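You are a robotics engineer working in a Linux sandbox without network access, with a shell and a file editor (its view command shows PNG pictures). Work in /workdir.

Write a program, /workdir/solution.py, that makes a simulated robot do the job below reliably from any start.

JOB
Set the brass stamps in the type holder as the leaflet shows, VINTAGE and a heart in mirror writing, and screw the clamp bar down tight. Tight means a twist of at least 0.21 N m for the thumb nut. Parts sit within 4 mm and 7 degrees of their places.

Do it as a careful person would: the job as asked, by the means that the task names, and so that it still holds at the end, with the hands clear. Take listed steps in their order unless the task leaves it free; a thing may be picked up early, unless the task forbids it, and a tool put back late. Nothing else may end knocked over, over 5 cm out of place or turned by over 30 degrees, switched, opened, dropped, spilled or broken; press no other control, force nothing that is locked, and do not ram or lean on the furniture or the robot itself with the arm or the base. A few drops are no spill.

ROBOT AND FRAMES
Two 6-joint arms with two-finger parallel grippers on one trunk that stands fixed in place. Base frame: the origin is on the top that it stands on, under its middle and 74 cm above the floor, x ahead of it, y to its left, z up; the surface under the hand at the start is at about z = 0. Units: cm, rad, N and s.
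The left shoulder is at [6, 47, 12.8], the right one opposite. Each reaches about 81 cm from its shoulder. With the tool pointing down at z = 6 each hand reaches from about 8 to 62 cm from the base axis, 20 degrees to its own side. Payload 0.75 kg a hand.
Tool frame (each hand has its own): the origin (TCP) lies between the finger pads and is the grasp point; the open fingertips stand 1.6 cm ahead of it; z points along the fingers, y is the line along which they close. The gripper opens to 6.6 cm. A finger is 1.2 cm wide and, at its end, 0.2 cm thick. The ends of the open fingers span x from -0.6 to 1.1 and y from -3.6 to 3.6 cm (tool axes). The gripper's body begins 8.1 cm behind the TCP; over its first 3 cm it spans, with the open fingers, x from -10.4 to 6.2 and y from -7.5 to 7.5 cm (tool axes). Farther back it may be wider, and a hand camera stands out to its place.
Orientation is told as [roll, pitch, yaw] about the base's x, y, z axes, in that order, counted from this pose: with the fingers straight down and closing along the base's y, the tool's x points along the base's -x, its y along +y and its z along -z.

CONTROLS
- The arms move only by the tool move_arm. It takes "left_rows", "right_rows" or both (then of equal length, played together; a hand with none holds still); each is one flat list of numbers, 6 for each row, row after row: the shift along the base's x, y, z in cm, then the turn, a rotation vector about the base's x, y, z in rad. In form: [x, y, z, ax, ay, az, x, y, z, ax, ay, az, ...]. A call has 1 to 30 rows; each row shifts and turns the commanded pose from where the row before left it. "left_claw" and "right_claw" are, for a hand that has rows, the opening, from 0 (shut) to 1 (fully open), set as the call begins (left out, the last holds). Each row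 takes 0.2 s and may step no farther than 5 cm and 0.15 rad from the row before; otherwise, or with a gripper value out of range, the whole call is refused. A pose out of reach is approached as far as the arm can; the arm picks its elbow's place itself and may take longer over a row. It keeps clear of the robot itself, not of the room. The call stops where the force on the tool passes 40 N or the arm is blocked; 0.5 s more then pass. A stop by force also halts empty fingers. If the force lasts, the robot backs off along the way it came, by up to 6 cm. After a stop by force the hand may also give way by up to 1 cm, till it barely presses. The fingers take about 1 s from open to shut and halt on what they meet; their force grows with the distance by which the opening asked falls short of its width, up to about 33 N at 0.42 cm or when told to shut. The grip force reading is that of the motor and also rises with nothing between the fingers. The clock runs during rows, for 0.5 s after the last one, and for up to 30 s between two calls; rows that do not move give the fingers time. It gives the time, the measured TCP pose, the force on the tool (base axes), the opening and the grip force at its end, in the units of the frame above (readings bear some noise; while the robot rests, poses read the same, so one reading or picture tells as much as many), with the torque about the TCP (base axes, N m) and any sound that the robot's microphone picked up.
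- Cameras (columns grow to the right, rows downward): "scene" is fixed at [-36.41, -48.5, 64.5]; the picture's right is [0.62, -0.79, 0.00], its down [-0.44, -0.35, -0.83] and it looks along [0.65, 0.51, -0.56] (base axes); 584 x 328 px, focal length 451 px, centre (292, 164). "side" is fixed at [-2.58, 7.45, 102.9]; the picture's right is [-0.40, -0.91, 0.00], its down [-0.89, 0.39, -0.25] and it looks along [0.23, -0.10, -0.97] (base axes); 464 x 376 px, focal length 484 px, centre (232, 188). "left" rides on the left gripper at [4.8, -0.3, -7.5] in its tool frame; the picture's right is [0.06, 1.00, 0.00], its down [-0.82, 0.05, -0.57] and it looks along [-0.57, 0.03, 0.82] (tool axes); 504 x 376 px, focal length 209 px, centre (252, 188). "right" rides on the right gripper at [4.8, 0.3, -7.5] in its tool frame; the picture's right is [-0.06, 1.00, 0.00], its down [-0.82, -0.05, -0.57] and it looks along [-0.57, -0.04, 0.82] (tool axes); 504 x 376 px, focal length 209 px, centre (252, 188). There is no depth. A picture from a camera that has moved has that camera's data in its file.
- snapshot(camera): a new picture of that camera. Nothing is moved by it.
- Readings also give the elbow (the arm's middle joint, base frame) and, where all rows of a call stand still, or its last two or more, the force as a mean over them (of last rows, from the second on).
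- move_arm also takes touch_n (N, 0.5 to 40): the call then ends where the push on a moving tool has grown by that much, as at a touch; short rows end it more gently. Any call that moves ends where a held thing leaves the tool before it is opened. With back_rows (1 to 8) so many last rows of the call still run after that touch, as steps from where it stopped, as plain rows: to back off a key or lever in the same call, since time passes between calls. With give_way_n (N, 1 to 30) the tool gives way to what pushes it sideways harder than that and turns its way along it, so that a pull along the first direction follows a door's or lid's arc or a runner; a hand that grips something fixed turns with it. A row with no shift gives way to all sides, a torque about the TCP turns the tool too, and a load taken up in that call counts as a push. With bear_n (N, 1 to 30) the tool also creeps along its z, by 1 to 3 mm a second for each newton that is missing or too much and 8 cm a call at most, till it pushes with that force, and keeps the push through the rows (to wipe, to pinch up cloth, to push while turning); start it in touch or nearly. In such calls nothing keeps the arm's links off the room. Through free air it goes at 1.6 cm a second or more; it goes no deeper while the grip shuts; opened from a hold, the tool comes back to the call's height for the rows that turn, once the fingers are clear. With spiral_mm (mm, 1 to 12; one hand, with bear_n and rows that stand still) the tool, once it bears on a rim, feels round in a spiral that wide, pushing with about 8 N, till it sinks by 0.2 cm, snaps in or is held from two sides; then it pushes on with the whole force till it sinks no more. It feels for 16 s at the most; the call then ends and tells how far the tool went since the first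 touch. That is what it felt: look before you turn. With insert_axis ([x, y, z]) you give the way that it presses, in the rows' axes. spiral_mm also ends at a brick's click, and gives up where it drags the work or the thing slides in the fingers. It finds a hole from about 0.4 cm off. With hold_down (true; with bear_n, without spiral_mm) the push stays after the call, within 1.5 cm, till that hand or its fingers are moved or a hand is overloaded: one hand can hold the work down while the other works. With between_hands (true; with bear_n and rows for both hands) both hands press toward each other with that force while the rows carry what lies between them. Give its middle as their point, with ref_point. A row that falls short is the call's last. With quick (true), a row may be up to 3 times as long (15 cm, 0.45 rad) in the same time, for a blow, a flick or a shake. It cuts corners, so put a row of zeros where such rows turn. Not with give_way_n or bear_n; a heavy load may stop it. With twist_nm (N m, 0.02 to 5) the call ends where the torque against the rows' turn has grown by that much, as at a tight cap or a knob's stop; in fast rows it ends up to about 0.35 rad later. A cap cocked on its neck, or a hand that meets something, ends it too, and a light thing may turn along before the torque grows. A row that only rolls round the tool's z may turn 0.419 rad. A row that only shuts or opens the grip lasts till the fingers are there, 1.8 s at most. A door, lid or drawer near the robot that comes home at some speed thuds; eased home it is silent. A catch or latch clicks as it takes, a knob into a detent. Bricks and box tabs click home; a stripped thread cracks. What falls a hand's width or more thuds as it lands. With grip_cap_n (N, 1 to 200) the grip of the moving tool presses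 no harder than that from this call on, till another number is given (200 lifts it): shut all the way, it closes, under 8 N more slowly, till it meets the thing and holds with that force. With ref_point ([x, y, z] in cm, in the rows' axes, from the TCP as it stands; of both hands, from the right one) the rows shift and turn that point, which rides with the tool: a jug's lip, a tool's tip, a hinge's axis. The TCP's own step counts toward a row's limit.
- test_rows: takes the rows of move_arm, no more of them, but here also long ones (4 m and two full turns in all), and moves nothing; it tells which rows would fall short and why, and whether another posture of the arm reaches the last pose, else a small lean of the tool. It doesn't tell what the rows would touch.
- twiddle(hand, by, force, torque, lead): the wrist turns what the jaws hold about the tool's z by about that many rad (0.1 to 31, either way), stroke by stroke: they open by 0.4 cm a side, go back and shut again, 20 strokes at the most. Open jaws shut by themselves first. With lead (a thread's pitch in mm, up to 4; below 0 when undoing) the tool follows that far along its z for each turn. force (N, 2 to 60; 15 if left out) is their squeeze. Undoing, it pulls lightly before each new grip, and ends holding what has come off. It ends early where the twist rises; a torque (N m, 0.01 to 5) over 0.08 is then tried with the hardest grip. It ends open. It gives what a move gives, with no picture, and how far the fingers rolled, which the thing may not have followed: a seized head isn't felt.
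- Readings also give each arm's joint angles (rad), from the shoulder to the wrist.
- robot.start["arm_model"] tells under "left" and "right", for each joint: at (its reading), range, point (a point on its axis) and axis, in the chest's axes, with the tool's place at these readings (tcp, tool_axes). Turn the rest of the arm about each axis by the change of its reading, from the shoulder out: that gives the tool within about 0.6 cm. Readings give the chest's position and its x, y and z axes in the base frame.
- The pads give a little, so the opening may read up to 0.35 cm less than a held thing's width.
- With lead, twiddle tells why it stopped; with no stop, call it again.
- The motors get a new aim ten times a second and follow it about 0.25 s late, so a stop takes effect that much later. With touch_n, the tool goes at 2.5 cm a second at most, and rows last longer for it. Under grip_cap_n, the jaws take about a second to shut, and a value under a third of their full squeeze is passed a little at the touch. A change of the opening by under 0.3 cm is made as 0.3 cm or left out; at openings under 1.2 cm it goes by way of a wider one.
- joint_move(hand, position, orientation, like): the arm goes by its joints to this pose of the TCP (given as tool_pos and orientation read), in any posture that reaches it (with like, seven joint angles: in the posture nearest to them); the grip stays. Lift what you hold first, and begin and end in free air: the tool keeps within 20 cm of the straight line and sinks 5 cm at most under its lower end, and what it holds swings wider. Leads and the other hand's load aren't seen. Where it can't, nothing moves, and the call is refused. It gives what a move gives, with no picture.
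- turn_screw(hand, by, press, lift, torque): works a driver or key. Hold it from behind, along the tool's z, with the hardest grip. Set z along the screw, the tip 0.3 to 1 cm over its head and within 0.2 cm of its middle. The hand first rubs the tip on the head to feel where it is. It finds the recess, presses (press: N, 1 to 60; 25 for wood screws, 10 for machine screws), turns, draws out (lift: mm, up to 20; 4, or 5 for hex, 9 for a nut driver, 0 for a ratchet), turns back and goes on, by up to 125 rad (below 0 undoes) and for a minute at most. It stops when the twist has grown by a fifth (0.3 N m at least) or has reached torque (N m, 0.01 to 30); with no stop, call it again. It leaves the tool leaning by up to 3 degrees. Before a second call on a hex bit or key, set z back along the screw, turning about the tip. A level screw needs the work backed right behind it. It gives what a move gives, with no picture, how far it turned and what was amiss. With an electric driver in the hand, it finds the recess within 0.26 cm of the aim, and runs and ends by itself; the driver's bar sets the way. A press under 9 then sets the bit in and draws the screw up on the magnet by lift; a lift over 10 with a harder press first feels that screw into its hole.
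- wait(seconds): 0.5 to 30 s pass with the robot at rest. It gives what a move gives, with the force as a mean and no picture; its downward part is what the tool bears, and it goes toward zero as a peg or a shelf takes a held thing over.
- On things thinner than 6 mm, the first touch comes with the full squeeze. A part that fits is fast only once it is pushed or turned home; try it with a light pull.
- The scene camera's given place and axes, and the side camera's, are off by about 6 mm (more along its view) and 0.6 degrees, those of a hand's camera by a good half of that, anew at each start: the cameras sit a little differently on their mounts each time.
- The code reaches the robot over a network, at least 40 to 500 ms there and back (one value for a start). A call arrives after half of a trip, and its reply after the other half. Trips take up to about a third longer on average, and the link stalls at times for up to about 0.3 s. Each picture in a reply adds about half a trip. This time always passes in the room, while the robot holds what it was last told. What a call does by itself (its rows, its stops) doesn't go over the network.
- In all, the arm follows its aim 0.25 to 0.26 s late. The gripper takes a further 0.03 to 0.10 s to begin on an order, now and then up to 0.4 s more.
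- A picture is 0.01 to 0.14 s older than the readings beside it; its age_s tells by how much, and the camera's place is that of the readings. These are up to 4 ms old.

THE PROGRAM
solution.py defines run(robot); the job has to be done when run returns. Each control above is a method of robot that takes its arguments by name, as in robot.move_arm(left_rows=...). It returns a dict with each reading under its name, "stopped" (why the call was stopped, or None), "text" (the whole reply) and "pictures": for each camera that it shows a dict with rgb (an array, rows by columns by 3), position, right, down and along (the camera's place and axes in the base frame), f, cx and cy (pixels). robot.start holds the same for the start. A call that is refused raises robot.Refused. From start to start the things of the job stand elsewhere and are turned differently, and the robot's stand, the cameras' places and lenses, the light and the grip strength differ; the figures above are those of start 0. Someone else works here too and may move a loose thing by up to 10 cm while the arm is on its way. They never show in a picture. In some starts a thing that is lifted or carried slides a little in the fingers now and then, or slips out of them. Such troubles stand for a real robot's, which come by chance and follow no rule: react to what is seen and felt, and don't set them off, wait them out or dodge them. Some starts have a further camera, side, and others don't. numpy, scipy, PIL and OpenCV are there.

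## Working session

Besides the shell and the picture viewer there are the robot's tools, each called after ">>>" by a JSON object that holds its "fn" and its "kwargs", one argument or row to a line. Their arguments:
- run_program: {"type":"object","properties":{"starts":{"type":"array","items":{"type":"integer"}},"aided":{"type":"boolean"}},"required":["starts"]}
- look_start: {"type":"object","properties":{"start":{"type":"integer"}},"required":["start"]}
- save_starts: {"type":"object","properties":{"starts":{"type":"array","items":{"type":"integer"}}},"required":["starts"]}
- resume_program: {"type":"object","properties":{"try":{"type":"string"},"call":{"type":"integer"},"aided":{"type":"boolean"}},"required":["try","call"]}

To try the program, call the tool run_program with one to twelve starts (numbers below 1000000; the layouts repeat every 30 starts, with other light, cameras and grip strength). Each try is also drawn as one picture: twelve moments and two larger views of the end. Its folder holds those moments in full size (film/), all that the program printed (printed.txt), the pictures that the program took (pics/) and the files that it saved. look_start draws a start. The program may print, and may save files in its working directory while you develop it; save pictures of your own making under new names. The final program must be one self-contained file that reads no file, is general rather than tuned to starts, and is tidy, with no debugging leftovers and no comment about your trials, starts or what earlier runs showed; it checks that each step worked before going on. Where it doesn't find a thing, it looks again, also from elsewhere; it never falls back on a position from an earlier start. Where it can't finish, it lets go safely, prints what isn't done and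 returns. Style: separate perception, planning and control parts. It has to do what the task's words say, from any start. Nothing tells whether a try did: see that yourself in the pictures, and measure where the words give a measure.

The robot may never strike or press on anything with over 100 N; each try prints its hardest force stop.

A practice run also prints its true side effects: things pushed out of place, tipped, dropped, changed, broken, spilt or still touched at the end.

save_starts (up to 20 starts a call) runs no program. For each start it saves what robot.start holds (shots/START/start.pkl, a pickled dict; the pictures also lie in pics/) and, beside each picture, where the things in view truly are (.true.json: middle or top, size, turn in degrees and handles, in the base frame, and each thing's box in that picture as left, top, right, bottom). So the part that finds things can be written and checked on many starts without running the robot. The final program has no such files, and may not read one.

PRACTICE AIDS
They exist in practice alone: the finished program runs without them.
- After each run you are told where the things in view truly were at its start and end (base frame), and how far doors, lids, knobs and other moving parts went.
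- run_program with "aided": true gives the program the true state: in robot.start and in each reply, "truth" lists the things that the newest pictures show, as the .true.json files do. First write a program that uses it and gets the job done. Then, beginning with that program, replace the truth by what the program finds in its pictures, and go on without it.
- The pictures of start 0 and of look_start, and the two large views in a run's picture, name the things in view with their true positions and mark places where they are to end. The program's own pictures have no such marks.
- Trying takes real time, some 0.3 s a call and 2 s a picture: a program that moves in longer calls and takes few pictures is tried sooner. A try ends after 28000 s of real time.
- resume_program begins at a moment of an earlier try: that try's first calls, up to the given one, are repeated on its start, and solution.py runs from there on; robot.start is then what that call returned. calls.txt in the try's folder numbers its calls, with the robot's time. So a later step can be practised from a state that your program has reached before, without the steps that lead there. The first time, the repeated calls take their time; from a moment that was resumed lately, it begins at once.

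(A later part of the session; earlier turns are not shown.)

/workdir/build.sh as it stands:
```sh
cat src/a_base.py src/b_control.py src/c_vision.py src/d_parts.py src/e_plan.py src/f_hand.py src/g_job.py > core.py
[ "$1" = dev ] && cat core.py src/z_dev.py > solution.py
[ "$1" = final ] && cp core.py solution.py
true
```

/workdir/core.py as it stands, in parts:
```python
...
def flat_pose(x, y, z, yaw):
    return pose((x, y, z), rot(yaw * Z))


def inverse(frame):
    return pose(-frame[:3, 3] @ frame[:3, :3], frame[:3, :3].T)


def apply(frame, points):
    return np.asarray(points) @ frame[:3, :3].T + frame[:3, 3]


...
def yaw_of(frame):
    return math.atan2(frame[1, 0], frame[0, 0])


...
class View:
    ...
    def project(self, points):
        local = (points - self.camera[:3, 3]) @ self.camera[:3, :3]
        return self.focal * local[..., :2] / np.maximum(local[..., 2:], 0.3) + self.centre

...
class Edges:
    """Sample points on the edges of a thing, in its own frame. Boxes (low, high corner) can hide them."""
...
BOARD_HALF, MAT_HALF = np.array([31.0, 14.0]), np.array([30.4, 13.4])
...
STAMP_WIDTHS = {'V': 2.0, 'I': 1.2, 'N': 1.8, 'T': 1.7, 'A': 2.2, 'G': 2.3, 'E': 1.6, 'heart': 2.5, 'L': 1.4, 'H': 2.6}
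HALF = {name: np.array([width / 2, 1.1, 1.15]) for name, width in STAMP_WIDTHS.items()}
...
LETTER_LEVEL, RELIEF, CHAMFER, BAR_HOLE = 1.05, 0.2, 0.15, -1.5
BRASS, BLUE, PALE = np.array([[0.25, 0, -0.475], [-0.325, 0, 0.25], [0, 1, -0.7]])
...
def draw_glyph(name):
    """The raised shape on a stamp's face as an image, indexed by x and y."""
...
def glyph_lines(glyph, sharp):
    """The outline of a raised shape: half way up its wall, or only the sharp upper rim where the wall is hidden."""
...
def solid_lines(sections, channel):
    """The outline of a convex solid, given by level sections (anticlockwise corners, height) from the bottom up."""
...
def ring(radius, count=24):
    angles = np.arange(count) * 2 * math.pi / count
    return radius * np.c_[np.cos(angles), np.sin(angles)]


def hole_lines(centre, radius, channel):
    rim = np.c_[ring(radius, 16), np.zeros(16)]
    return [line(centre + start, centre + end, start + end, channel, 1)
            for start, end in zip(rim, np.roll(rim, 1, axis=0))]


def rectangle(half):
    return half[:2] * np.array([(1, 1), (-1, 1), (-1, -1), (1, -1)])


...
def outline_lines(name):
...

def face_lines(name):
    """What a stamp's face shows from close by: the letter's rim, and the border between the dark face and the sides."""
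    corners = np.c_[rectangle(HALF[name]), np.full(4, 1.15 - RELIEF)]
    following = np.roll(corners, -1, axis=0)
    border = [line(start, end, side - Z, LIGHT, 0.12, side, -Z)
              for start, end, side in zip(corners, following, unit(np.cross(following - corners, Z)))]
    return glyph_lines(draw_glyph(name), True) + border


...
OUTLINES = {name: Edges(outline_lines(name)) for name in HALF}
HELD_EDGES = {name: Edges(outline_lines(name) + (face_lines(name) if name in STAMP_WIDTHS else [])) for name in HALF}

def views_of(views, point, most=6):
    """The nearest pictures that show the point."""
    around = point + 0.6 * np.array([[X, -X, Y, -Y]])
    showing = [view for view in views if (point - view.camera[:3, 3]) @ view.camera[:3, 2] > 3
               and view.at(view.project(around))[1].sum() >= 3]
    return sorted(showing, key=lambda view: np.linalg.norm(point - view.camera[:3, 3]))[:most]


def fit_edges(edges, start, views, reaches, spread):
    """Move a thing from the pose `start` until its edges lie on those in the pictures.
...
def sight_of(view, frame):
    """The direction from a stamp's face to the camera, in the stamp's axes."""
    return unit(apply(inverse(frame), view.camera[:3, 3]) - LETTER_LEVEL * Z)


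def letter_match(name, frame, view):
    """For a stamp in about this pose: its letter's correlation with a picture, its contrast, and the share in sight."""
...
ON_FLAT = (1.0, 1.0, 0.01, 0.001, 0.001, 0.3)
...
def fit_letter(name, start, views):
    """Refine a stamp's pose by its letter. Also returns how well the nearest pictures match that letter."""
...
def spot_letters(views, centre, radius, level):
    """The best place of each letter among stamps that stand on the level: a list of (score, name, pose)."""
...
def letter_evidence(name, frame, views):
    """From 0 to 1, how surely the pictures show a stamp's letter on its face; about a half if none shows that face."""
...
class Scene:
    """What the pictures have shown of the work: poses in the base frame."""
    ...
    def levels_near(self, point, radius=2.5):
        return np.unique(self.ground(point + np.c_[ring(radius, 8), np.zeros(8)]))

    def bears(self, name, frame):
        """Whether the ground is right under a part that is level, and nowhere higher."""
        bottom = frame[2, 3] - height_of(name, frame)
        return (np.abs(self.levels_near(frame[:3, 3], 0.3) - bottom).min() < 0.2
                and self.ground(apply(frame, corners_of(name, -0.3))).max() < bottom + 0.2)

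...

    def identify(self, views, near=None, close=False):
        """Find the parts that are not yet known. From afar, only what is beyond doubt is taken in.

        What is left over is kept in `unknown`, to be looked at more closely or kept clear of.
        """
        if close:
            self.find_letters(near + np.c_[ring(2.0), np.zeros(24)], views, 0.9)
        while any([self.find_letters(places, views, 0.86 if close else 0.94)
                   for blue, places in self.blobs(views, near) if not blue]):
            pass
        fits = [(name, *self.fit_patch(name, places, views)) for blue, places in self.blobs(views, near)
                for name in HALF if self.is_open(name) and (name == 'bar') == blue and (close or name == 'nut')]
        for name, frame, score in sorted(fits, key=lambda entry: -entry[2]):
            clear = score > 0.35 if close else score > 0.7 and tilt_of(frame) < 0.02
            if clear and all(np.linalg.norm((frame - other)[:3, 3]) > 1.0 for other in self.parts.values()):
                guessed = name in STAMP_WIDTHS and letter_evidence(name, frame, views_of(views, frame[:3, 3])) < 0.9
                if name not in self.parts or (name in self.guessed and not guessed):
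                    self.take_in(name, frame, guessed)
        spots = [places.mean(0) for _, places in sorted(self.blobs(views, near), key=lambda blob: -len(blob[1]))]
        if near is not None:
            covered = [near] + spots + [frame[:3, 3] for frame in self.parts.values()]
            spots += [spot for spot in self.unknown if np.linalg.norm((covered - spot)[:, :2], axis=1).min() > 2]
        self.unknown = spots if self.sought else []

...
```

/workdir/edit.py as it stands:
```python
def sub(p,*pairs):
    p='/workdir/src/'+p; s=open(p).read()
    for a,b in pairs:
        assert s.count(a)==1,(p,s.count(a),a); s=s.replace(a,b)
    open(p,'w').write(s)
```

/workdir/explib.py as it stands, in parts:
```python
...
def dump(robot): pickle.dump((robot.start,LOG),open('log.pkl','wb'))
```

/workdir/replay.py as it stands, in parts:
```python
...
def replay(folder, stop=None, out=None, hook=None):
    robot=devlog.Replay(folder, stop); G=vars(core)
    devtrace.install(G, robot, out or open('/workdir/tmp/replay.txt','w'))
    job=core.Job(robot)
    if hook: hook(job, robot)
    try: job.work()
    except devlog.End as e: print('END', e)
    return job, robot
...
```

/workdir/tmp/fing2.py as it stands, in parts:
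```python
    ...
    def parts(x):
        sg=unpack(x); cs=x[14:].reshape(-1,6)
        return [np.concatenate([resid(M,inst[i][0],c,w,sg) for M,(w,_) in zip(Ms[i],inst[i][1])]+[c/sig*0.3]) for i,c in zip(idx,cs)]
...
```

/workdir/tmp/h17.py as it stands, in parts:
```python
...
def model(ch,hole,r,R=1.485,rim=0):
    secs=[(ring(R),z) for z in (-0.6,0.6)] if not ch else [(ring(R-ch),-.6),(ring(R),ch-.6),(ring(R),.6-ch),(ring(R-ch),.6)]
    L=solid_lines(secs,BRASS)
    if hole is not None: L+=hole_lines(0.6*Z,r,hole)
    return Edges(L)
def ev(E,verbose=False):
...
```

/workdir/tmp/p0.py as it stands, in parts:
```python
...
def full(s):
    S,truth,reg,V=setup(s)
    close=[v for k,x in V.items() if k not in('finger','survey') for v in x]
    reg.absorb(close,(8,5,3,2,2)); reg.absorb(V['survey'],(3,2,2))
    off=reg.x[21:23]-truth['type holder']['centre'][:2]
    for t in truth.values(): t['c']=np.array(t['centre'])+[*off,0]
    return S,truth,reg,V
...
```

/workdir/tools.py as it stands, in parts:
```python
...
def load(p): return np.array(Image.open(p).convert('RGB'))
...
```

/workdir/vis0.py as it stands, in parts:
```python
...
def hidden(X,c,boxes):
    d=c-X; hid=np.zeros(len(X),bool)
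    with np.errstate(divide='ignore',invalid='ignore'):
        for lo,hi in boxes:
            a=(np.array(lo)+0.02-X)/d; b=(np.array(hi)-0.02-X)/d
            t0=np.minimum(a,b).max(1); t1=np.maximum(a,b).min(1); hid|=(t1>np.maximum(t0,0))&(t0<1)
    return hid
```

```bash
cd /workdir && sed -n 305,360p src/d_parts.py; cat > tmp/h18.py <<'E'
import sys; sys.path.insert(0,'/workdir/tmp')
from h17 import *
print(ev(model(0.1,0*X,0.43),verbose=True))
print(ev(model(0,0*X,0.43),verbose=True))
E
./py tmp/h18.py
```

```text
    def hole_contrast(candidate):
        face = np.sign(candidate[:3, 2] @ (views[0].camera[:3, 3] - candidate[:3, 3])) * 0.5 * Z
        inner, outer = (blend(views, apply(candidate, np.c_[ring(radius), np.zeros(24)] + face + BAR_HOLE * X)[None])[0]
                        for radius in (0.25, 0.8))
        return np.nan_to_num(np.abs(inner - outer)).sum()

    if frame[2, 2] < 0:
        frame = frame @ pose(rotation=rot(math.pi * X))
    return max(frame, frame @ pose(rotation=rot(math.pi * Z)), key=hole_contrast)


def is_upright(frame):
    return tilt_of(frame) < 0.9


# The leaflet's frame lies in the middle of its foot, z up along the sheet and x into it.
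LEAFLET_HALF_WIDTH, LEAFLET_HEIGHT, LEAFLET_LEAN = 21.0, 29.5, 0.45
LEAFLET_EDGES = Edges(
    [line((0, y, 1), (0, y, LEAFLET_HEIGHT), Y, 0 * X, 1, -X) for y in (-LEAFLET_HALF_WIDTH, LEAFLET_HALF_WIDTH)]
    + [line((0, -LEAFLET_HALF_WIDTH, LEAFLET_HEIGHT), (0, LEAFLET_HALF_WIDTH, LEAFLET_HEIGHT), Z, 0 * X, 1, -X)])


def find_leaflet(board, views):
    """The leaflet stands behind the board. Returns its pose and how well the pictures bear it out."""
    ahead = [view for view in views if view.camera[0, 2] > 0.3]
    leaning = pose(rotation=rot(LEAFLET_LEAN * Y))
    starts = [board @ flat_pose(along, BOARD_HALF[1] + back, -MAT_LEVEL, math.pi / 2) @ leaning
              for back in (2, 6) for along in range(-12, 13, 3)]
    return max((fit_edges(LEAFLET_EDGES, start, ahead, (2, 2, 1.5, 1, 0.5, 0.3, 0.1), (2, 2, 0.01, 0.001, 0.001, 0.05))
                for start in starts), key=lambda fit: fit[1])


def inside(frame, points, low, high):
    """Which points lie over the rectangle from low to high in the frame."""
    local = apply(inverse(frame), points)[..., :2]
    return np.all((local > low[:2]) & (local < high[:2]), axis=-1)


class Load:
    """A part between the fingers: its pose in the tool frame, followed in the hand camera's pictures."""
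    SLIDING = (0.5, 0.02, 0.5, 0.02, 0.15, 0.02)

    def __init__(self, name, frame, grasp):
        # The closing fingers centre the part and turn it square to their pads.
        turn = rot(np.cross(frame[:3, :3] @ grasp.tool[:3, 1], Y))
        self.name, self.grasp, self.frame = name, grasp, pose(frame[:3, 3] * (1, 0, 1), turn @ frame[:3, :3])
        self.in_sight, self.touched_early = True, False

    def corners(self, margin=0.0):
        return apply(self.frame, corners_of(self.name, margin))

    def follow(self, view):
        """Take over how the part sits in a picture: wholly where it has slid, else by half. False if it is not seen."""
        def fit(start):
            return fit_edges(edges, start, [view], (0.3, 0.3, 0.2, 0.1, 0.1), self.SLIDING)

109
040_start419 451 true -4.0 [ 5.05  0.01 -0.02  0.72  1.00]
040_start419 453 true -4.25 [ 5.87  0.02 -0.04  0.67  1.00]
040_start441 375 true 4.25 [-8.66  0.00  0.18  0.97  1.00]
040_start441 377 true 0.25 [-4.58  0.01  0.16  0.94  1.00]
040_start446 365 true -6.75 [14.22  0.07 -0.08  0.87  1.00]
040_start448 397 true 3.0000000000000004 [ 2.55  0.01  0.08  0.77  1.00]
040_start449 312 true 3.0000000000000004 [-3.63  0.07 -0.09  0.93  1.00]
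041_start456 370 true 0.0 [ 3.57 -0.01  0.08  0.76  1.00]
041_start458 420 true 3.5 [-5.18 -0.02 -0.09  0.95  1.00]
041_start458 422 true 2.0 [-4.64 -0.03 -0.14  0.78  1.00]
041_start459 437 true -3.0000000000000004 [10.85  0.09 -0.05  0.92  1.00]
041_start461 436 true -1.75 [ 3.37  0.13 -0.25  0.90  1.00]
041_start461 443 true -2.5 [ 8.39  0.25 -0.32  0.85  1.00]
pitch err med -0.38 mad 0.42 p90 3.4 max 14.2 | x  0.03 z -0.04 sup 0.90 min 0.67
040_start419 451 true -4.0 [ 5.06 -0.04  0.05  0.64  1.00]
040_start419 453 true -4.25 [ 6.01 -0.05  0.07  0.58  1.00]
040_start441 375 true 4.25 [-7.03 -0.12  0.43  0.92  1.00]
040_start441 377 true 0.25 [-3.11 -0.11  0.42  0.96  1.00]
040_start446 365 true -6.75 [15.43 -0.03  0.13  0.85  1.00]
040_start448 397 true 3.0000000000000004 [ 3.94 -0.10  0.29  0.75  1.00]
040_start449 310 true -2.75 [ 2.94 -0.03  0.07  0.84  1.00]
040_start449 312 true 3.0000000000000004 [-2.56 -0.03  0.09  0.95  1.00]
041_start450 403 true 2.5 [-2.86 -0.01  0.05  0.84  1.00]
041_start452 341 true 2.0 [ 2.54 -0.06  0.16  0.89  1.00]
041_start458 420 true 3.5 [-4.45 -0.09  0.04  0.96  1.00]
041_start458 422 true 2.0 [-3.44 -0.13  0.05  0.78  1.00]
041_start459 437 true -3.0000000000000004 [12.98 -0.04  0.19  0.94  1.00]
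041_start459 439 true 7.0 [ 3.00 -0.04  0.19  0.83  1.00]
041_start460 389 true 4.25 [ 4.61 -0.04  0.35  0.92  1.00]
041_start460 391 true 4.0 [ 4.74 -0.04  0.35  0.93  1.00]
041_start461 436 true -1.75 [ 7.61  0.03 -0.06  0.88  1.00]
041_start461 438 true 2.25 [ 3.55  0.02 -0.07  0.93  1.00]
041_start461 443 true -2.5 [ 9.45  0.12 -0.08  0.88  1.00]
pitch err med  0.49 mad 0.53 p90 3.6 max 15.4 | x -0.03 z  0.12 sup 0.87 min 0.58
```

```bash
cd /workdir && cat > tmp/e50.py <<'E'
import sys; sys.path.insert(0,'/workdir')
from edit import sub
sub('d_parts.py',
('''def face_lines(name):
    """What a stamp's face shows from close by: the letter's rim, and the border between the dark face and the sides."""
    corners = np.c_[rectangle(HALF[name]), np.full(4, 1.15 - RELIEF)]
''','''def close_lines(name):
    """What a part shows from close by: also the nut's chamfers, a letter's rim and the border of its dark face."""
    if name == 'bar':
        return outline_lines(name)
    if name == 'nut':
        sections = [(ring(1.385), -0.6), (ring(1.485), -0.5), (ring(1.485), 0.5), (ring(1.385), 0.6)]
        return solid_lines(sections, BRASS) + hole_lines(0.6 * Z, 0.43, 0 * X)
    corners = np.c_[rectangle(HALF[name]), np.full(4, 1.15 - RELIEF)]
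'''),
('''    return glyph_lines(draw_glyph(name), True) + border
''','''    return outline_lines(name) + glyph_lines(draw_glyph(name), True) + border
'''),
('''HELD_EDGES = {name: Edges(outline_lines(name) + (face_lines(name) if name in STAMP_WIDTHS else [])) for name in HALF}''',
'''HELD_EDGES = {name: Edges(close_lines(name)) for name in HALF}'''))
E
./py tmp/e50.py && sh build.sh dev && awk 'length>120' core.py; grep -n face_lines core.py; ./py -c "import core; print('ok')"; sed -n 268,304p src/d_parts.py; cat src/z_dev.py
```

```text
ok
    Glare, and the colour of wood on the board's rim, leave that open. Known parts have neither colour.
    """
    view, blueness = copy.copy(view), (view.rgb[..., 2] + 4) / (view.rgb[..., 0] + 4)
    off_rim = np.ones_like(view.free)
    for corners in rim_pieces():
        view.blank(off_rim, apply(board, corners), 1)
    brass = np.minimum((0.8 - blueness) / 0.15, np.maximum(np.where(off_rim, 1, 0.35), (0.63 - blueness) / 0.1))
    tints = np.dstack([np.maximum(brass, 0.3 * view.glare), (blueness - 1.2) / 0.2])
    view.rgb = np.clip(tints, 0, 1).astype(np.float32)
    for name, frame in parts.items():
        view.blank(view.rgb, apply(frame, corners_of(name, 0.1)), 1)
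    return view


BOX_TURNS = [turn for axes in itertools.permutations(np.eye(3)) for signs in itertools.product((1, -1), repeat=3)
             for turn in [np.array(axes) * signs] if np.linalg.det(turn) > 0]


def letter_evidence(name, frame, views):
    """From 0 to 1, how surely the pictures show a stamp's letter on its face; about a half if none shows that face."""
    facing = [view for view in views if sight_of(view, frame)[2] > 0.22]
    facing.sort(key=lambda view: -sight_of(view, frame)[2])
    if not facing:
        return 0.45 if frame[2, 2] < -0.7 else 0.5
    return np.interp(max(np.prod(letter_match(name, frame, view)[:2]) for view in facing[:2]), (0.15, 0.4), (0, 1))


def turn_to_letter(name, box, views):
    """Of the poses that fill about the same box, that which its outline and its letter bear out best, and a score."""
    body, middle, fits = HALF[name] - RELIEF / 2 * Z, pose(-RELIEF / 2 * Z), []
    flat, level = np.abs(box[2, :3]).max() > math.cos(0.02), box[2, 3] - height_of(name, box)
    for turn in BOX_TURNS:
        if np.abs(np.abs(turn) @ body - body).max() < 0.22:
            start = box @ middle @ pose(rotation=turn) @ inverse(middle)
            frame, support = fit_edges(OUTLINES[name], touching(name, start, level) if flat else start, views[:5],
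                                       (0.3, 0.2, 0.1, 0.1), ON_FLAT if flat else ANY_POSE)
            fits.append((frame, support + 0.6 * (letter_evidence(name, frame, views) - 0.5)))


_run = run
def run(robot):
    import sys, traceback; sys.path.insert(0, '/workdir')
    from devlog import Logged
    robot = Logged(robot)
    out = open('trace.txt', 'w')
    try:
        import devtrace
        devtrace.install(globals(), robot, out)
        _run(robot)
    except Exception:
        print(traceback.format_exc()[-900:])
    finally:
        robot.dump(); out.close()
```

```bash
cd /workdir && ls runs | tail -14; cat runs/041_start451/printed.txt | head -30; grep -n "" runs/041_start451/trace.txt | sed -n 1,60p | cut -c1-200; cat replay.py | head -60
```

```text
040_start448
040_start449
041_start450
041_start451
041_start452
041_start453
041_start454
041_start455
041_start456
041_start457
041_start458
041_start459
041_start460
041_start461
[137] Setback: the right arm was stopped: stopped in row 15 (right hand): the held thing left the tool; the commanded pose is now the measured one
[261] Setback: A was not gripped as planned
[573] Done: the line is set and the clamp is tight.
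1:  18 survey
2:  67 survey done: holder [20.14  0.7   1.12] yaw -89 tilt 0 sought ['T', 'A', 'bar', 'nut'] unknown [[38.0, 25.0], [30.0, 30.0], [37.0, -24.0], [16.0, -33.0]]
3:  76       track True [-0.05 -0.18  0.  ]
4:  77 inspected [37.76 24.86  0.92] sought ['T', 'A', 'nut'] unknown [[30.0, 30.0], [37.0, -24.0], [16.0, -33.0]]
5:  77       [37.28 24.78  1.45] yaw 69 tilt 22 | bar [-23.88  17.76   0.33] yaw 157 tilt 22 | true [-23.8   17.62] z 0.28 yaw 157 tilt 22
6:  86       track True [-0.06 -0.17  0.  ]
7:  87 inspected [29.83 29.54  0.8 ] sought ['T', 'A'] unknown [[37.0, -24.0], [16.0, -33.0]]
8:  87       [29.4  29.18  1.34] yaw -123 tilt 35 | nut [-28.61  10.14   0.22] yaw -35 tilt 35 | true [-28.33   9.8 ] z 0.18 yaw 49 tilt 32
9:  97 inspected [ 36.96 -23.99   1.52] sought ['A'] unknown [[16.0, -33.0]]
10:  97       [ 36.18 -24.19   2.31] yaw 1 tilt 0 | T [24.93 15.56  1.19] yaw 89 tilt 0 | true [25.28 15.56] z 1.18 yaw 90 tilt 0
11: 106 inspected [ 16.25 -32.59   1.74] sought [] unknown []
12: 106       [ 15.98 -32.5    2.3 ] yaw 27 tilt 0 | A [32.71 -4.91  1.18] yaw 116 tilt 0 | true [33.12 -4.68] z 1.18 yaw 27 tilt 0
13: 107 PICK V left [33.33  4.85  2.29] yaw 176 tilt 0 lean 0 open 3.8 cost 0.2 -> [30.    0.    2.27] yaw 176 tilt 0
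14: 119    held [ 0.27 -0.    1.18] want [0.27 0.   1.2 ] w 1.91 f 32.8
15: 121       in hand True fit [ 0.04 -0.02 -0.2 ] sup 0.98  
16: 123       in hand True fit [ 0.03 -0.02 -0.13] sup 0.97  
17: 124    release [0.42 9.84 1.16] yaw -95 tilt 0 F [0.7, -1.3, 1.8]
18: 127    check V [0.56 9.83 1.15] yaw -95 tilt 0 | true [0.77 9.79] z 1.18 yaw -95 tilt 0
19: 128 PICK V right [29.92 -0.02  2.27] yaw 176 tilt 0 lean 0 open 4.0 cost 0.1 -> seat
20: 136    held [ 0.26 -0.    1.21] want [0.27 0.   1.6 ] w 2.11 f 32.9
21: 137 !!!! Setback: the right arm was stopped: stopped in row 15 (right hand): the held thing left the tool; the commanded pose is now the measured one
22: 140       track True [-0.01  0.24 -0.  ]
23: 147 inspected [29.92 -0.02  2.27] sought [] unknown []
24: 147 PICK V right [27.43 -4.64  2.3 ] yaw 103 tilt 0 lean 0 open 4.0 cost 0.0 -> seat
25: 155    held [ 0.29 -0.    1.54] want [0.27 0.   1.6 ] w 2.11 f 32.8
26: 157       in hand True fit [ 0.05 -0.01 -0.1 ] sup 0.96  
27: 160       in hand True fit [ 0.04 -0.03 -0.13] sup 0.89  
28: 160    lined [ 0.03 -0.01 -0.01]
29: 161    lower (-0.45, 0, 0.05) at [-0.39 -0.03  0.08] True F [0.7, -0.5, 3.3]
30: 162    release [14.   -0.04  2.68] yaw 0 tilt 1 F [3.2, 6.9, -2.4]
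31: 165    check V [14.06 -0.04  2.53] yaw 1 tilt 0 | true [14.   -0.04] z 2.58 yaw 0 tilt 0
32: 165 PICK I right [ 17.61 -25.91   2.3 ] yaw -26 tilt 0 lean 0 open 4.0 cost 0.0 -> seat
33: 173    held [-0.14 -0.    1.5 ] want [-0.08  0.    1.6 ] w 2.08 f 32.8
34: 175       in hand True fit [0.12 0.   0.11] sup 0.83  
35: 178       in hand True fit [0.06 0.   0.05] sup 0.84  
36: 184    lined [-0.08  0.03  0.09]
37: 185    lower (-0.45, 0, 0.05) at [-0.43 -0.05  0.07] True F [-0.6, 0.0, 2.1]
38: 186    release [12.47 -0.06  2.62] yaw -0 tilt 0 F [2.2, 8.7, -1.8]
39: 189    check I [12.46 -0.04  2.53] yaw 0 tilt 0 | true [12.4  -0.02] z 2.58 yaw 180 tilt 0
40: 189 PICK N right [ 11.35 -12.64   2.33] yaw -68 tilt 0 lean 0 open 4.0 cost 0.1 -> seat
41: 197    held [0.2  0.   1.66] want [0.22 0.   1.6 ] w 2.11 f 32.9
42: 199       in hand True fit [0.13 0.03 0.59] sup 0.90  
43: 202       in hand True fit [ 0.1  -0.05  0.5 ] sup 0.85  
44: 202    lined [-0.03  0.03 -0.05]
45: 203    lower (-0.45, 0, 0.05) at [-0.45  0.01  0.16] True F [1.2, 0.0, 1.6]
46: 204    release [10.85 -0.06  2.71] yaw 0 tilt 1 F [1.2, 6.9, 0.8]
47: 207    check N [10.9  -0.04  2.53] yaw -0 tilt 0 | true [10.9  -0.09] z 2.58 yaw 0 tilt 0
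48: 207 PICK T right [ 36.18 -24.19   2.31] yaw 1 tilt 0 lean 0 open 4.0 cost 0.1 -> seat
49: 216    held [ 0.41 -0.    1.41] want [0.37 0.   1.6 ] w 2.1 f 32.9
50: 218       in hand True fit [ 0.01  0.23 -1.12] sup 0.98 SLID [ 0.01  0.23 -1.12] 
51: 221       in hand True fit [ 0.01 -0.02 -0.13] sup 0.87  
52: 226    lined [-0.01 -0.01 -0.04]
53: 227    lower (-0.45, 0, 0.05) at [-0.36 -0.06  0.12] True F [0.5, 1.4, 0.8]
54: 228    release [ 9.21 -0.07  2.61] yaw 0 tilt 1 F [1.3, 6.2, -1.5]
55: 231    check T [ 9.11 -0.02  2.53] yaw 0 tilt 0 | true [ 9.1  -0.06] z 2.58 yaw 0 tilt 0
56: 231 PICK A right [ 15.98 -32.5    2.3 ] yaw 27 tilt 0 lean 0 open 4.0 cost 0.4 -> seat
57: 240    held [ 0.27 -0.    1.62] want [0.27 0.   1.6 ] w 2.06 f 33.0
58: 242       in hand True fit [ 0.02  0.09 -0.09] sup 0.64  wide 0.64
59: 245       in hand True fit [ 0.06 -0.05  0.2 ] sup 0.53  wide 0.58
60: 249    lined [ 0.01 -0.    0.02]
"""dev: python replay.py runs/NNN_startS [stop]  (re-runs the current core on the logged replies)"""
import sys; sys.path.insert(0,'/workdir')
import core, devtrace, devlog
def replay(folder, stop=None, out=None, hook=None):
    robot=devlog.Replay(folder, stop); G=vars(core)
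    devtrace.install(G, robot, out or open('/workdir/tmp/replay.txt','w'))
    job=core.Job(robot)
    if hook: hook(job, robot)
    try: job.work()
    except devlog.End as e: print('END', e)
    return job, robot
if __name__=='__main__':
    replay(sys.argv[1], int(sys.argv[2]) if len(sys.argv)>2 else None)
```

```bash
cd /workdir && cat > tmp/h19.py <<'E'
import sys,pickle,copy; sys.path.insert(0,'/workdir')
import numpy as np, cv2
np.set_printoptions(precision=2,suppress=True,linewidth=200)
import core; from core import *
from replay import replay
saved=[]
def hook(job,robot):
    orig=job.scene.identify
    def ident(views,near=None,close=False):
        saved.append((copy.deepcopy({k:v for k,v in vars(job.scene).items() if k!='identify'}),views,near,close))
        return orig(views,near,close)
    job.scene.identify=ident
job,robot=replay('runs/041_start451',108,hook=hook)
pickle.dump(saved,open('/tmp/a451.pkl','wb'))
print(len(saved))
E
time ./py tmp/h19.py; cat > tmp/h20.py <<'E'
import sys,pickle,copy; sys.path.insert(0,'/workdir')
import numpy as np, cv2
np.set_printoptions(precision=2,suppress=True,linewidth=200)
import core; from core import *
saved=pickle.load(open('/tmp/a451.pkl','rb'))
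st,views,near,close=saved[-1]
sc=Scene(); vars(sc).update(st)
print(near, sc.levels_near(near))
tiles=[]
for v in views+views_of(saved[0][1],near)[:2]:
    p=v.project(np.array([[16.0,-32.6,3.3]]))[0]; x,y=int(p[0]),int(p[1])
    im=np.pad(np.clip(v.rgb,0,255).astype(np.uint8),((60,60),(60,60),(0,0)))[y+20:y+100,x+20:x+100]
    tiles.append(cv2.resize(im,None,fx=4,fy=4,interpolation=cv2.INTER_CUBIC))
cv2.imwrite('tmp/a451.png',np.vstack([np.hstack(tiles[:3]),np.hstack(tiles[3:6])])[...,::-1])
for level in sc.levels_near(near):
    sp=sorted(spot_letters(views_of(views,near),near,3.2,level),key=lambda e:-e[0])
    for s,n,f in sp[:4]:
        fr,score=fit_letter(n,f,views_of(views,f[:3,3]))
        print(level,n,round(float(s),2),f[:3,3],round(np.degrees(yaw_of(f))),'->',fr[:3,3],round(np.degrees(yaw_of(fr))),round(score,3),sc.bears(n,fr))
print(apply(inverse(sc.board),np.array([16.0,-32.6,3.3])),BOARD_HALF,MAT_HALF)
E
./py tmp/h20.py
```

```text
END end
5
[ 16.25 -32.59   1.74] [0.   1.12]
real	0m12.241s
user	0m11.988s
sys	0m0.331s
Traceback (most recent call last):
  File "/workdir/tmp/h20.py", line 14, in <module>
    cv2.imwrite('tmp/a451.png',np.vstack([np.hstack(tiles[:3]),np.hstack(tiles[3:6])])[...,::-1])
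                               ~~~~~~~~~^^^^^^^^^^^^^^^^^^^^^^^^^^^^^^^^^^^^^^^^^^^^^^
ValueError: all the input array dimensions except for the concatenation axis must match exactly, but along dimension 1, the array at index 0 has size 960 and the array at index 1 has size 640
```

View /workdir/tmp/a451.png

```text
The path /workdir/tmp/a451.png does not exist. Please provide a valid path.
```

```bash
cd /workdir && sed -i 's/np.vstack(\[np.hstack(tiles\[:3\]),np.hstack(tiles\[3:6\])\])/np.hstack(tiles)/' tmp/h20.py && ./py tmp/h20.py
```

```text
[ 16.25 -32.59   1.74] [0.   1.12]
0.0 A 0.74 [ 14.31 -32.59   1.15] -60 -> [ 14.33 -32.6    1.17] -60 0.451 False
0.0 heart 0.7 [ 16.08 -31.29   1.15] 140 -> [ 15.92 -31.23   1.15] 145 0.545 False
0.0 L 0.69 [ 14.41 -30.69   1.15] -60 -> [ 14.4  -30.62   1.14] -60 0.272 False
0.0 V 0.67 [ 14.31 -32.59   1.15] 120 -> [ 14.41 -32.55   1.17] 121 0.439 False
1.12 A 0.82 [ 15.92 -32.5    2.27] -60 -> [ 15.93 -32.5    2.3 ] -62 0.768 True
1.12 V 0.77 [ 15.92 -32.5    2.27] 120 -> [ 15.95 -32.46   2.29] 117 0.745 True
1.12 L 0.73 [ 15.79 -31.85   2.27] -80 -> [ 15.83 -31.74   2.27] -86 0.608 True
1.12 heart 0.73 [ 15.99 -32.46   2.27] 120 -> [ 16.05 -32.55   2.28] 122 0.555 True
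[29.69 -7.64  2.18] [31. 14.] [30.4 13.4]
```

View /workdir/tmp/a451.png

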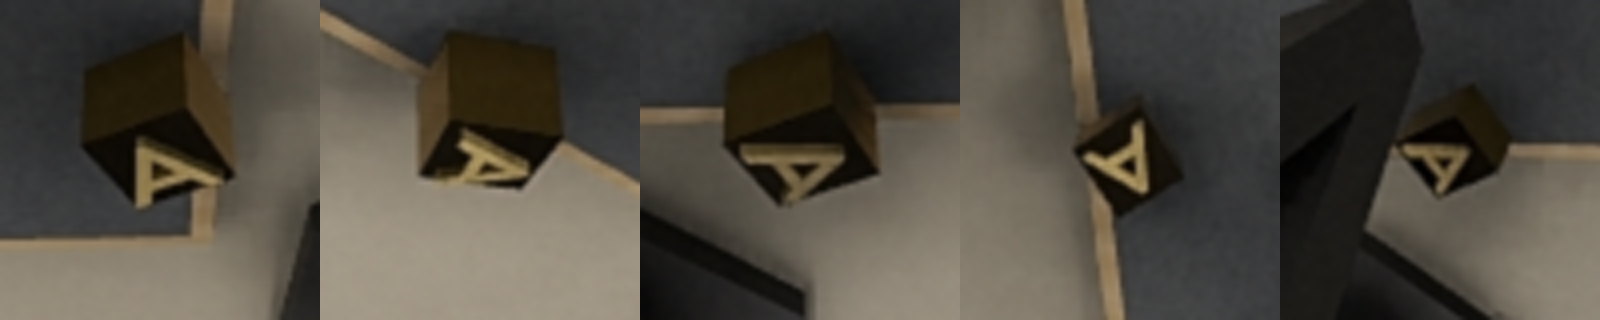

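```bash
cd /workdir && cat > tmp/h21.py <<'E'
import sys,pickle,copy; sys.path.insert(0,'/workdir')
import numpy as np, cv2
np.set_printoptions(precision=2,suppress=True,linewidth=200)
import core; from core import *
saved=pickle.load(open('/tmp/a451.pkl','rb'))
st,views,near,close=saved[-1]
sc=Scene(); vars(sc).update(st)
for yaw in (-62,28,118,208):
    f=flat_pose(15.95,-32.5,2.29,np.radians(yaw))
    vs=views_of(views,near,8)
    fr,sup=fit_edges(OUTLINES['A'],f,vs[:5],(0.3,0.2,0.1,0.1),ON_FLAT)
    print(yaw,round(sup,3),letter_evidence('A',fr,vs),[(round(sight_of(v,fr)[2],2),np.array(letter_match('A',fr,v))) for v in vs+views_of(saved[0][1],near)[:3]])
E
./py tmp/h21.py | sed 's/np.float64//g; s/array//g'; grep -n "def look_poses" -A32 src/e_plan.py
```

```text
-62 0.869 1.0 [((0.62), ([0.87, 0.79, 1.  ])), ((0.63), ([0.76, 0.71, 1.  ])), ((0.48), ([0.65, 0.7 , 1.  ])), ((0.97), ([0.94, 0.75, 1.  ])), ((0.79), ([0.87, 0.8 , 0.89])), ((0.72), ([0.73, 0.68, 1.  ]))]
28 0.869 1.0 [((0.62), ([0.58, 0.74, 1.  ])), ((0.63), ([0.4 , 0.61, 1.  ])), ((0.48), ([0.4 , 0.47, 1.  ])), ((0.97), ([0.62, 0.72, 1.  ])), ((0.79), ([0.52, 0.74, 0.9 ])), ((0.72), ([0.43, 0.6 , 1.  ]))]
118 0.869 0.0 [((0.62), ([0.27, 0.43, 1.  ])), ((0.63), ([0.2 , 0.43, 1.  ])), ((0.48), ([0.16, 0.27, 1.  ])), ((0.97), ([0.36, 0.6 , 1.  ])), ((0.79), ([0.24, 0.59, 0.91])), ((0.72), ([0.17, 0.35, 1.  ]))]
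208 0.869 0.817104766037479 [((0.62), ([0.51, 0.69, 1.  ])), ((0.63), ([0.52, 0.65, 1.  ])), ((0.48), ([0.41, 0.53, 1.  ])), ((0.97), ([0.61, 0.7 , 1.  ])), ((0.79), ([0.54, 0.75, 0.88])), ((0.72), ([0.44, 0.63, 1.  ]))]
109:def look_poses(point, boxes, count, hand, first_yaw):
110-    """A hand, if it can be the given one, and poses from which it sees a point closely from different sides."""
111-    options = []
112-    for side in SIDE:
113-        poses = []
114-        for yaw, pitch in itertools.product(first_yaw + np.arange(-4, 4) * math.pi / 4, (0, -0.3, 0.25, -0.55)):
115-            turn = tool_pose((0, 0, 0), 0, pitch, yaw)[:3, :3]
116-            tool = pose(point - turn @ (-3.6, 0, 5.6), turn)
117-            tool[2, 3] = max(tool[2, 3], 7.0)
118-            if reachable(side, tool) and reachable(side, hovering(tool)) and clearance(tool, FULL_OPENING, boxes) > 0.8:
119-                poses += [] if poses and poses[-1][0] == yaw else [(yaw, tool)]
120-        chosen = [poses[int(k * len(poses) / min(count, len(poses)))][1] for k in range(min(count, len(poses)))]
121-        chosen.sort(key=lambda tool: joint_angles(side, tool)[5])
122-        options.append((len(poses) + 0.5 * (side == hand), side, chosen))
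123-    return max(options, key=lambda option: option[0])[1:]
124-
125-
126-# ----------------------------------------------------------------------------------------------
127-# Planning: grasps, and the way of each part to its seat
128-# ----------------------------------------------------------------------------------------------
129-
130-LINE = ('V', 'I', 'N', 'T', 'A', 'G', 'E', 'heart')
131-ORDER = LINE + ('bar', 'nut')
132-STUD, STUD_TOP, THREAD_PITCH = -5.5, 2.98, 0.125
133-SEATS = {name: pose((STOP_FACE - sum(STAMP_WIDTHS[other] for other in LINE[:k]) - HALF[name][0], 0, FLOOR + 1.15))
134-         for k, name in enumerate(LINE)}
135-SEATS.update(bar=pose((STUD - BAR_HOLE, 0, FLOOR + 0.5)), nut=pose((STUD, 0, FLOOR + 1.6)))
136-
137-# A grasp is the tool's pose in the part's frame, and the width that it spans.
138-Grasp = collections.namedtuple('Grasp', 'tool width')
139-# The hand takes the part at `frame`, to its seat or, if there is a target, to that pose on the table.
140-Move = collections.namedtuple('Move', 'cost hand frame grasp opening target')
141-NO_MOVE = Move(np.inf, None, None, None, None, None)
```

```bash
cd /workdir && cat > tmp/e51.py <<'E'
import sys; sys.path.insert(0,'/workdir')
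from edit import sub
sub('d_parts.py',
('''    """From 0 to 1, how surely the pictures show a stamp's letter on its face; about a half if none shows that face."""''',
'''    """How well the pictures show a stamp's letter on its face: 1 or more if clearly, about a half if it is hidden."""'''),
('''    return np.interp(max(np.prod(letter_match(name, frame, view)[:2]) for view in facing[:2]), (0.15, 0.4), (0, 1))
''','''    match = max(np.prod(letter_match(name, frame, view)[:2]) for view in facing[:2])
    return np.interp(match, (0.15, 0.4, 0.8), (0, 1, 1.25))
'''))
E
./py tmp/e51.py && sh build.sh dev && awk 'length>120' core.py; cat > tmp/h22.py <<'E'
import sys,pickle,copy; sys.path.insert(0,'/workdir')
import numpy as np, cv2
import core; from core import *
for st,views,near,close in pickle.load(open('/tmp/a451.pkl','rb'))[1:]:
    sc=Scene(); vars(sc).update(st); b=set(sc.parts)
    sc.identify(views,near,close)
    for n in set(sc.parts)-b: print(n,sc.parts[n][:3,3].round(2),round(np.degrees(yaw_of(sc.parts[n]))),n in sc.guessed)
E
./py tmp/h22.py; cat src/a_base.py src/b_control.py src/f_hand.py
```

```text
bar [37.28 24.78  1.45] 69 False
nut [29.4  29.18  1.34] -123 False
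T [ 36.18 -24.19   2.31] 1 False
A [ 15.98 -32.5    2.3 ] -63 False
"""Set the line VINTAGE + heart in the type holder and clamp it with the bar and the thumb nut.

Parts of this file: geometry, control (the arms), perception (the hand cameras), planning
(grasps and paths) and the job itself. Lengths are in cm, angles in rad, poses are 4 x 4 matrices.
"""
import collections
import copy
import itertools
import math

import cv2
import numpy as np

# ----------------------------------------------------------------------------------------------
# Geometry
# ----------------------------------------------------------------------------------------------

X, Y, Z = np.eye(3)
SIDE = {'left': 1, 'right': -1}


def rot(vector):
    """Rotation matrix of a rotation vector."""
    return cv2.Rodrigues(np.asarray(vector, float))[0]


def rotvec(matrix):
    """Rotation vector of a rotation matrix."""
    skew = np.array([matrix[2, 1] - matrix[1, 2], matrix[0, 2] - matrix[2, 0], matrix[1, 0] - matrix[0, 1]]) / 2
    if np.trace(matrix) > 2.99:
        return skew
    return cv2.Rodrigues(np.ascontiguousarray(matrix))[0].ravel()


def pose(position=(0, 0, 0), rotation=np.eye(3)):
    result = np.eye(4)
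    result[:3, :3], result[:3, 3] = rotation, position
    return result


def flat_pose(x, y, z, yaw):
    return pose((x, y, z), rot(yaw * Z))


def inverse(frame):
    return pose(-frame[:3, 3] @ frame[:3, :3], frame[:3, :3].T)


def apply(frame, points):
    return np.asarray(points) @ frame[:3, :3].T + frame[:3, 3]


def shifted(frame, shift):
    return pose(frame[:3, 3] + shift, frame[:3, :3])


def twisted(frame, twist, pivot):
    """The frame turned by twist[3:] about the pivot and shifted by twist[:3]."""
    turn = rot(twist[3:])
    return pose(turn @ (frame[:3, 3] - pivot) + pivot + twist[:3], turn @ frame[:3, :3])


def difference(start, end):
    """Shift and rotation vector that take one pose to another."""
    return np.r_[end[:3, 3] - start[:3, 3], rotvec(end[:3, :3] @ start[:3, :3].T)]


def unit(vectors):
    return vectors / (np.linalg.norm(vectors, axis=-1, keepdims=True) + 1e-12)


def yaw_of(frame):
    return math.atan2(frame[1, 0], frame[0, 0])


def tool_pose(position, roll=0.0, pitch=0.0, yaw=0.0):
    """Tool pose in the robot's convention: all angles zero is fingers straight down."""
    return pose(position, rot(yaw * Z) @ rot(pitch * Y) @ rot(roll * X) @ np.diag([-1.0, 1.0, -1.0]))


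UPPER_ARM = np.array([5.95, 0.0, 30.0])
FOREARM, HAND_LENGTH = 30.0, 20.0


def shoulder(hand):
    return np.array([6.0, 47.0 * SIDE[hand], 12.8])


def arm_frames(hand, q):
    """Tool pose, joint axes and joint positions at the joint angles q."""
    axes, frames, turn = [], [], np.eye(3)
    for axis, angle in zip((Z, Y, Y, Z, Y, Z), q):
        axes.append(turn @ axis)
        turn = turn @ rot(axis * angle)
        frames.append(turn)
    elbow = shoulder(hand) + frames[1] @ UPPER_ARM
    wrist = elbow + FOREARM * frames[2][:, 2]
    joints = [shoulder(hand)] * 2 + [elbow] + [wrist] * 3
    return pose(wrist + HAND_LENGTH * turn[:, 2], turn), np.array(axes), np.array(joints)


def forward(hand, q):
    return arm_frames(hand, q)[0]


def joint_angles(hand, tool):
    """Elbow-up joint angles for a tool pose; a pose out of reach gives a straight elbow."""
    x, y, z = tool[:3, 3] - HAND_LENGTH * tool[:3, 2] - shoulder(hand)
    upper, kink = math.hypot(*UPPER_ARM), math.atan2(UPPER_ARM[0], UPPER_ARM[2])
    cosine = (x * x + y * y + z * z - upper ** 2 - FOREARM ** 2) / (2 * upper * FOREARM)
    bend = math.acos(min(1.0, max(-1.0, cosine)))
    waist = math.atan2(y, x)
    lean = math.atan2(math.hypot(x, y), z) - math.atan2(FOREARM * math.sin(bend), upper + FOREARM * math.cos(bend))
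    w = (rot(waist * Z) @ rot((lean + bend) * Y)).T @ tool[:3, :3]
    return np.array([waist, lean - kink, bend + kink, math.atan2(w[1, 2], w[0, 2]),
                     math.acos(min(1.0, max(-1.0, w[2, 2]))), math.atan2(w[2, 1], -w[2, 0])])


def joint_path(hand, start, end, spacing=3.0):
    """Joint angles along a straight line of the TCP, with the wrist roll staying inside its range."""
    first, last = forward(hand, start), forward(hand, end)
    normal = np.cross(first[:3, 2], last[:3, 2])
    swing = unit(normal) * math.atan2(np.linalg.norm(normal), first[:3, 2] @ last[:3, 2])
    shift = last[:3, 3] - first[:3, 3]
    count = math.ceil(max(np.linalg.norm(shift) / spacing, np.abs(end - start).max() / 0.25, 1))
    path = []
    for part in np.arange(1, count) / count:
        q = joint_angles(hand, pose(first[:3, 3] + part * shift, rot(part * swing) @ first[:3, :3]))
        q[5] = start[5] + part * (end[5] - start[5])
        path.append(q)
    return path + [end]


# ----------------------------------------------------------------------------------------------
# Control
# ----------------------------------------------------------------------------------------------

FULL_OPENING = 6.6


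class Trouble(Exception):
    """A step did not work out."""


class Arm:
    """Moves one arm by joint angles.

    A joint rests behind its command by a sag and by a dead band from friction. Both grow with the
    lever of the hand's weight; what is left over is learnt from where the arm comes to rest.
    """
    SAG_PER_CM = np.array([0, 0.55, 0.15, 0.5, 0.2, 0]) / 1000
    BAND = np.array([5.1, 1.0, 7.6, 2.0, 1.8, 6.1]) / 1000
    BAND_PER_CM = np.array([0, 0.24, 0.03, 0.3, 0.2, 0]) / 1000
    LEAST_STEP = np.array([0.7, 0.8, 1.0, 2.0, 1.7, 6.0]) / 1000
    START_SAG = 0.85

    def __init__(self, robot, hand):
        self.robot, self.hand = robot, hand
        self.read(robot.start)
        self.command = tool_pose(forward(hand, self.q)[:3, 3] + self.START_SAG * Z)
        self.side = np.zeros(6)
        self.learnt = np.c_[[0, 0.007, -0.003, 0, -0.003, 0], np.zeros(6)]
        self.doubt = np.diag(np.repeat([0.006, 0.0015, 0.25, 0.002], [6, 6, 3, 3])) ** 2

    def read(self, reply):
        self.q = joint_angles(self.hand, tool_pose(reply[self.hand + '_tool_pos'], *reply[self.hand + '_orientation']))
        self.width = reply[self.hand + '_width']
        self.reply = reply

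    def aim(self, q, side):
        """The command that brings the joints to q from these sides; side 0 leaves a joint at rest."""
        tool, axes, joints = arm_frames(self.hand, q)
        lever = np.cross(axes, tool[:3, 3] - joints)[:, 2]
        band = self.BAND + self.BAND_PER_CM * np.abs(lever) + self.learnt[:, 1]
        return forward(self.hand, q + self.SAG_PER_CM * lever + self.learnt[:, 0] + side * band)

    def lose_command(self):
        """The robot has changed the command by itself: guess it, and let the next free moves correct the guess."""
        self.command = self.aim(self.q, np.zeros(6))
        self.doubt[12:, 12:] += np.diag(np.repeat([0.6, 0.03], 3)) ** 2

    def learn(self, expected, distance):
        """Kalman step for the joints' offsets and bands, and for the command (its place, and its turn in tool axes)."""
        tool, axes, joints = arm_frames(self.hand, self.q)
        jacobian = np.hstack([np.cross(axes, tool[:3, 3] - joints), axes @ tool[:3, :3]]).T
        rows = np.abs(self.side)[:, None] * np.hstack([np.eye(6), np.diag(self.side), -np.linalg.pinv(jacobian)])
        self.doubt += np.diag(np.repeat([0.0008 + 0.003 * distance, 0.0003 + 0.001 * distance, 0], 6)) ** 2
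        spread = rows @ self.doubt @ rows.T + np.eye(6) * 0.003 ** 2
        gain, limit = self.doubt @ rows.T @ np.linalg.inv(spread), 2.5 * np.sqrt(np.diag(spread))
        step = gain @ np.clip(expected - self.q, -limit, limit)
        self.doubt -= gain @ rows @ self.doubt
        self.learnt += step[:12].reshape(2, 6).T
        self.command = pose(self.command[:3, 3] + step[12:15], self.command[:3, :3] @ rot(step[15:]))

    def send(self, rows, opening=None, **options):
        """Play the rows. Returns why they were not played to the end, or None."""
        if opening is not None:
            options[self.hand + '_claw'] = float(np.clip(opening / FULL_OPENING, 0, 1))
        for first in range(0, len(rows), 30):
            options[self.hand + '_rows'] = [float(value) for row in rows[first:first + 30] for value in row]
            try:
                self.read(self.robot.move_arm(**options))
            except self.robot.Refused as refusal:
                raise Trouble(f'a move of the {self.hand} arm was refused: {refusal}') from refusal
            if self.reply['stopped'] or 'out of reach' in self.reply['text']:
                self.lose_command()
                return self.reply['stopped'] or 'out of reach'
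        for row in rows:
            self.command = twisted(self.command, row, self.command[:3, 3])
        return None

    def follow(self, path, opening=None, pace=3.0, free=True, **options):
        """Run through a list of joint angles at pace cm a row. free: the hand will touch nothing."""
        start = at = self.q
        aims = [self.command]
        for q in path:
            moving = np.abs(q - at) > self.LEAST_STEP
            side = np.where(moving, np.sign(q - at), 0 if len(aims) == 1 else self.side)
            if len(aims) == 1:
                aims.append(self.aim(at, side))
            at, self.side = np.where(moving, q, at), side
            aims.append(self.aim(at, side))
        rows = []
        for before, after in zip(aims, aims[1:]):
            step = difference(before, after)
            count = math.ceil(max(np.linalg.norm(step[:3]) / pace, np.linalg.norm(step[3:]) / 0.14, 1))
            rows += [step / count] * count
        rows[-1:] = [rows[-1] * 0.7, rows[-1] * 0.3]
        stopped = self.send(rows, opening, **options)
        if free and not stopped:
            self.learn(at, min(1.0, np.linalg.norm(at - start)))
        return stopped

    def grip(self, opening):
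        return self.send([np.zeros(6)] * 2, opening)

    def roll(self, angle):
        """Roll the wrist on from where it was told to be. Returns the upward torque on the tool."""
        stopped = self.send([np.r_[0, 0, 0, angle * self.command[:3, 2]], np.zeros(6), np.zeros(6)])
        if stopped:
            raise Trouble(f'the {self.hand} wrist was stopped: {stopped}')
        return self.reply[self.hand + '_torque'][2]


# ----------------------------------------------------------------------------------------------
# Control: an arm guided by its camera
# ----------------------------------------------------------------------------------------------

class Hand:
    """An arm with its camera and its load, moved to true poses in the scene."""

    def __init__(self, robot, side, scene):
        self.robot, self.side, self.scene = robot, side, scene
        self.arm, self.load, self.shut = Arm(robot, side), None, False
        self.home = tool_pose((26, 46 * SIDE[side], 20))

    @property
    def offsets(self):
        return self.scene.registration.offsets(self.side)

    @property
    def q(self):
        return self.arm.q + self.offsets

    @property
    def tool(self):
        return forward(self.side, self.q)

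    def follow(self, path, **options):
        stopped = self.arm.follow([q - self.offsets for q in path], **options)
        if stopped:
            raise Trouble(f'the {self.side} arm was stopped: {stopped}')

    def move(self, tool, **options):
        """Go straight to a pose."""
        self.follow(joint_path(self.side, self.q, joint_angles(self.side, tool)), **options)

    def travel(self, tool, opening=None):
        """Go to a raised pose, round whatever is in the way."""
        if self.scene.leaflet is None:
            return self.move(tool, opening=opening)
        self.follow(route(self.side, self.q, joint_angles(self.side, tool), max(opening or 0, self.arm.width),
                          obstacles(self.scene), self.load and self.load.corners()), opening=opening)

    def go_home(self):
        self.travel(self.home)

    def settle(self, tool, tolerance):
        """Go to a pose nearby, and correct until the tool is there; the height may be less exact."""
        for _ in range(6):
            miss = difference(self.tool, tool)
            if np.linalg.norm(miss[:3] * (1, 1, 0.5)) < tolerance and np.linalg.norm(miss[3:]) < 0.02:
                break
            self.move(tool)

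    def grip(self, opening):
        self.arm.grip(opening)
        self.shut = opening == 0

    def release(self, gap):
        """Open the fingers by this much and back off."""
        self.grip(self.arm.width + gap)
        self.load = None
        back = joint_angles(self.side, backed_off(self.tool, 2.5))
        self.follow([back] + joint_path(self.side, back, joint_angles(self.side, hovering(self.tool))))

    def lift(self):
        """Go straight up to the height for travel."""
        self.move(shifted(self.tool, max(1.0, TRAVEL_HEIGHT - self.tool[2, 3]) * Z), free=False)

    def withdraw(self):
        """Get clear of the work after a setback, keeping only a load that is still held."""
        if self.load:
            self.grip(0)
            if abs(self.arm.width - self.load.grasp.width) > 0.6:
                self.load = None
        if self.tool[2, 3] > TRAVEL_HEIGHT - 1:
            return
        if self.load:
            self.lift()
        else:
            self.release(1.2 if self.shut else 0.0)

    def picture(self):
        return View(self.robot.snapshot(camera=self.side)['pictures'][self.side], self.side, self.arm.q, self.arm.width)

    def look(self):
        """A picture of the room, placed by the arm's readings. It also tells how the load sits."""
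        view, registration = self.picture(), self.scene.registration
        view.mask_fingers(registration.mounts[self.side])
        view.rgb *= self.scene.gains.get(self.side, 1)
        if self.load:
            self.load.in_sight = self.load.follow(view)
            view.blank(view.free, self.load.corners(0.15), 2)
        registration.place(view)
        return view
```

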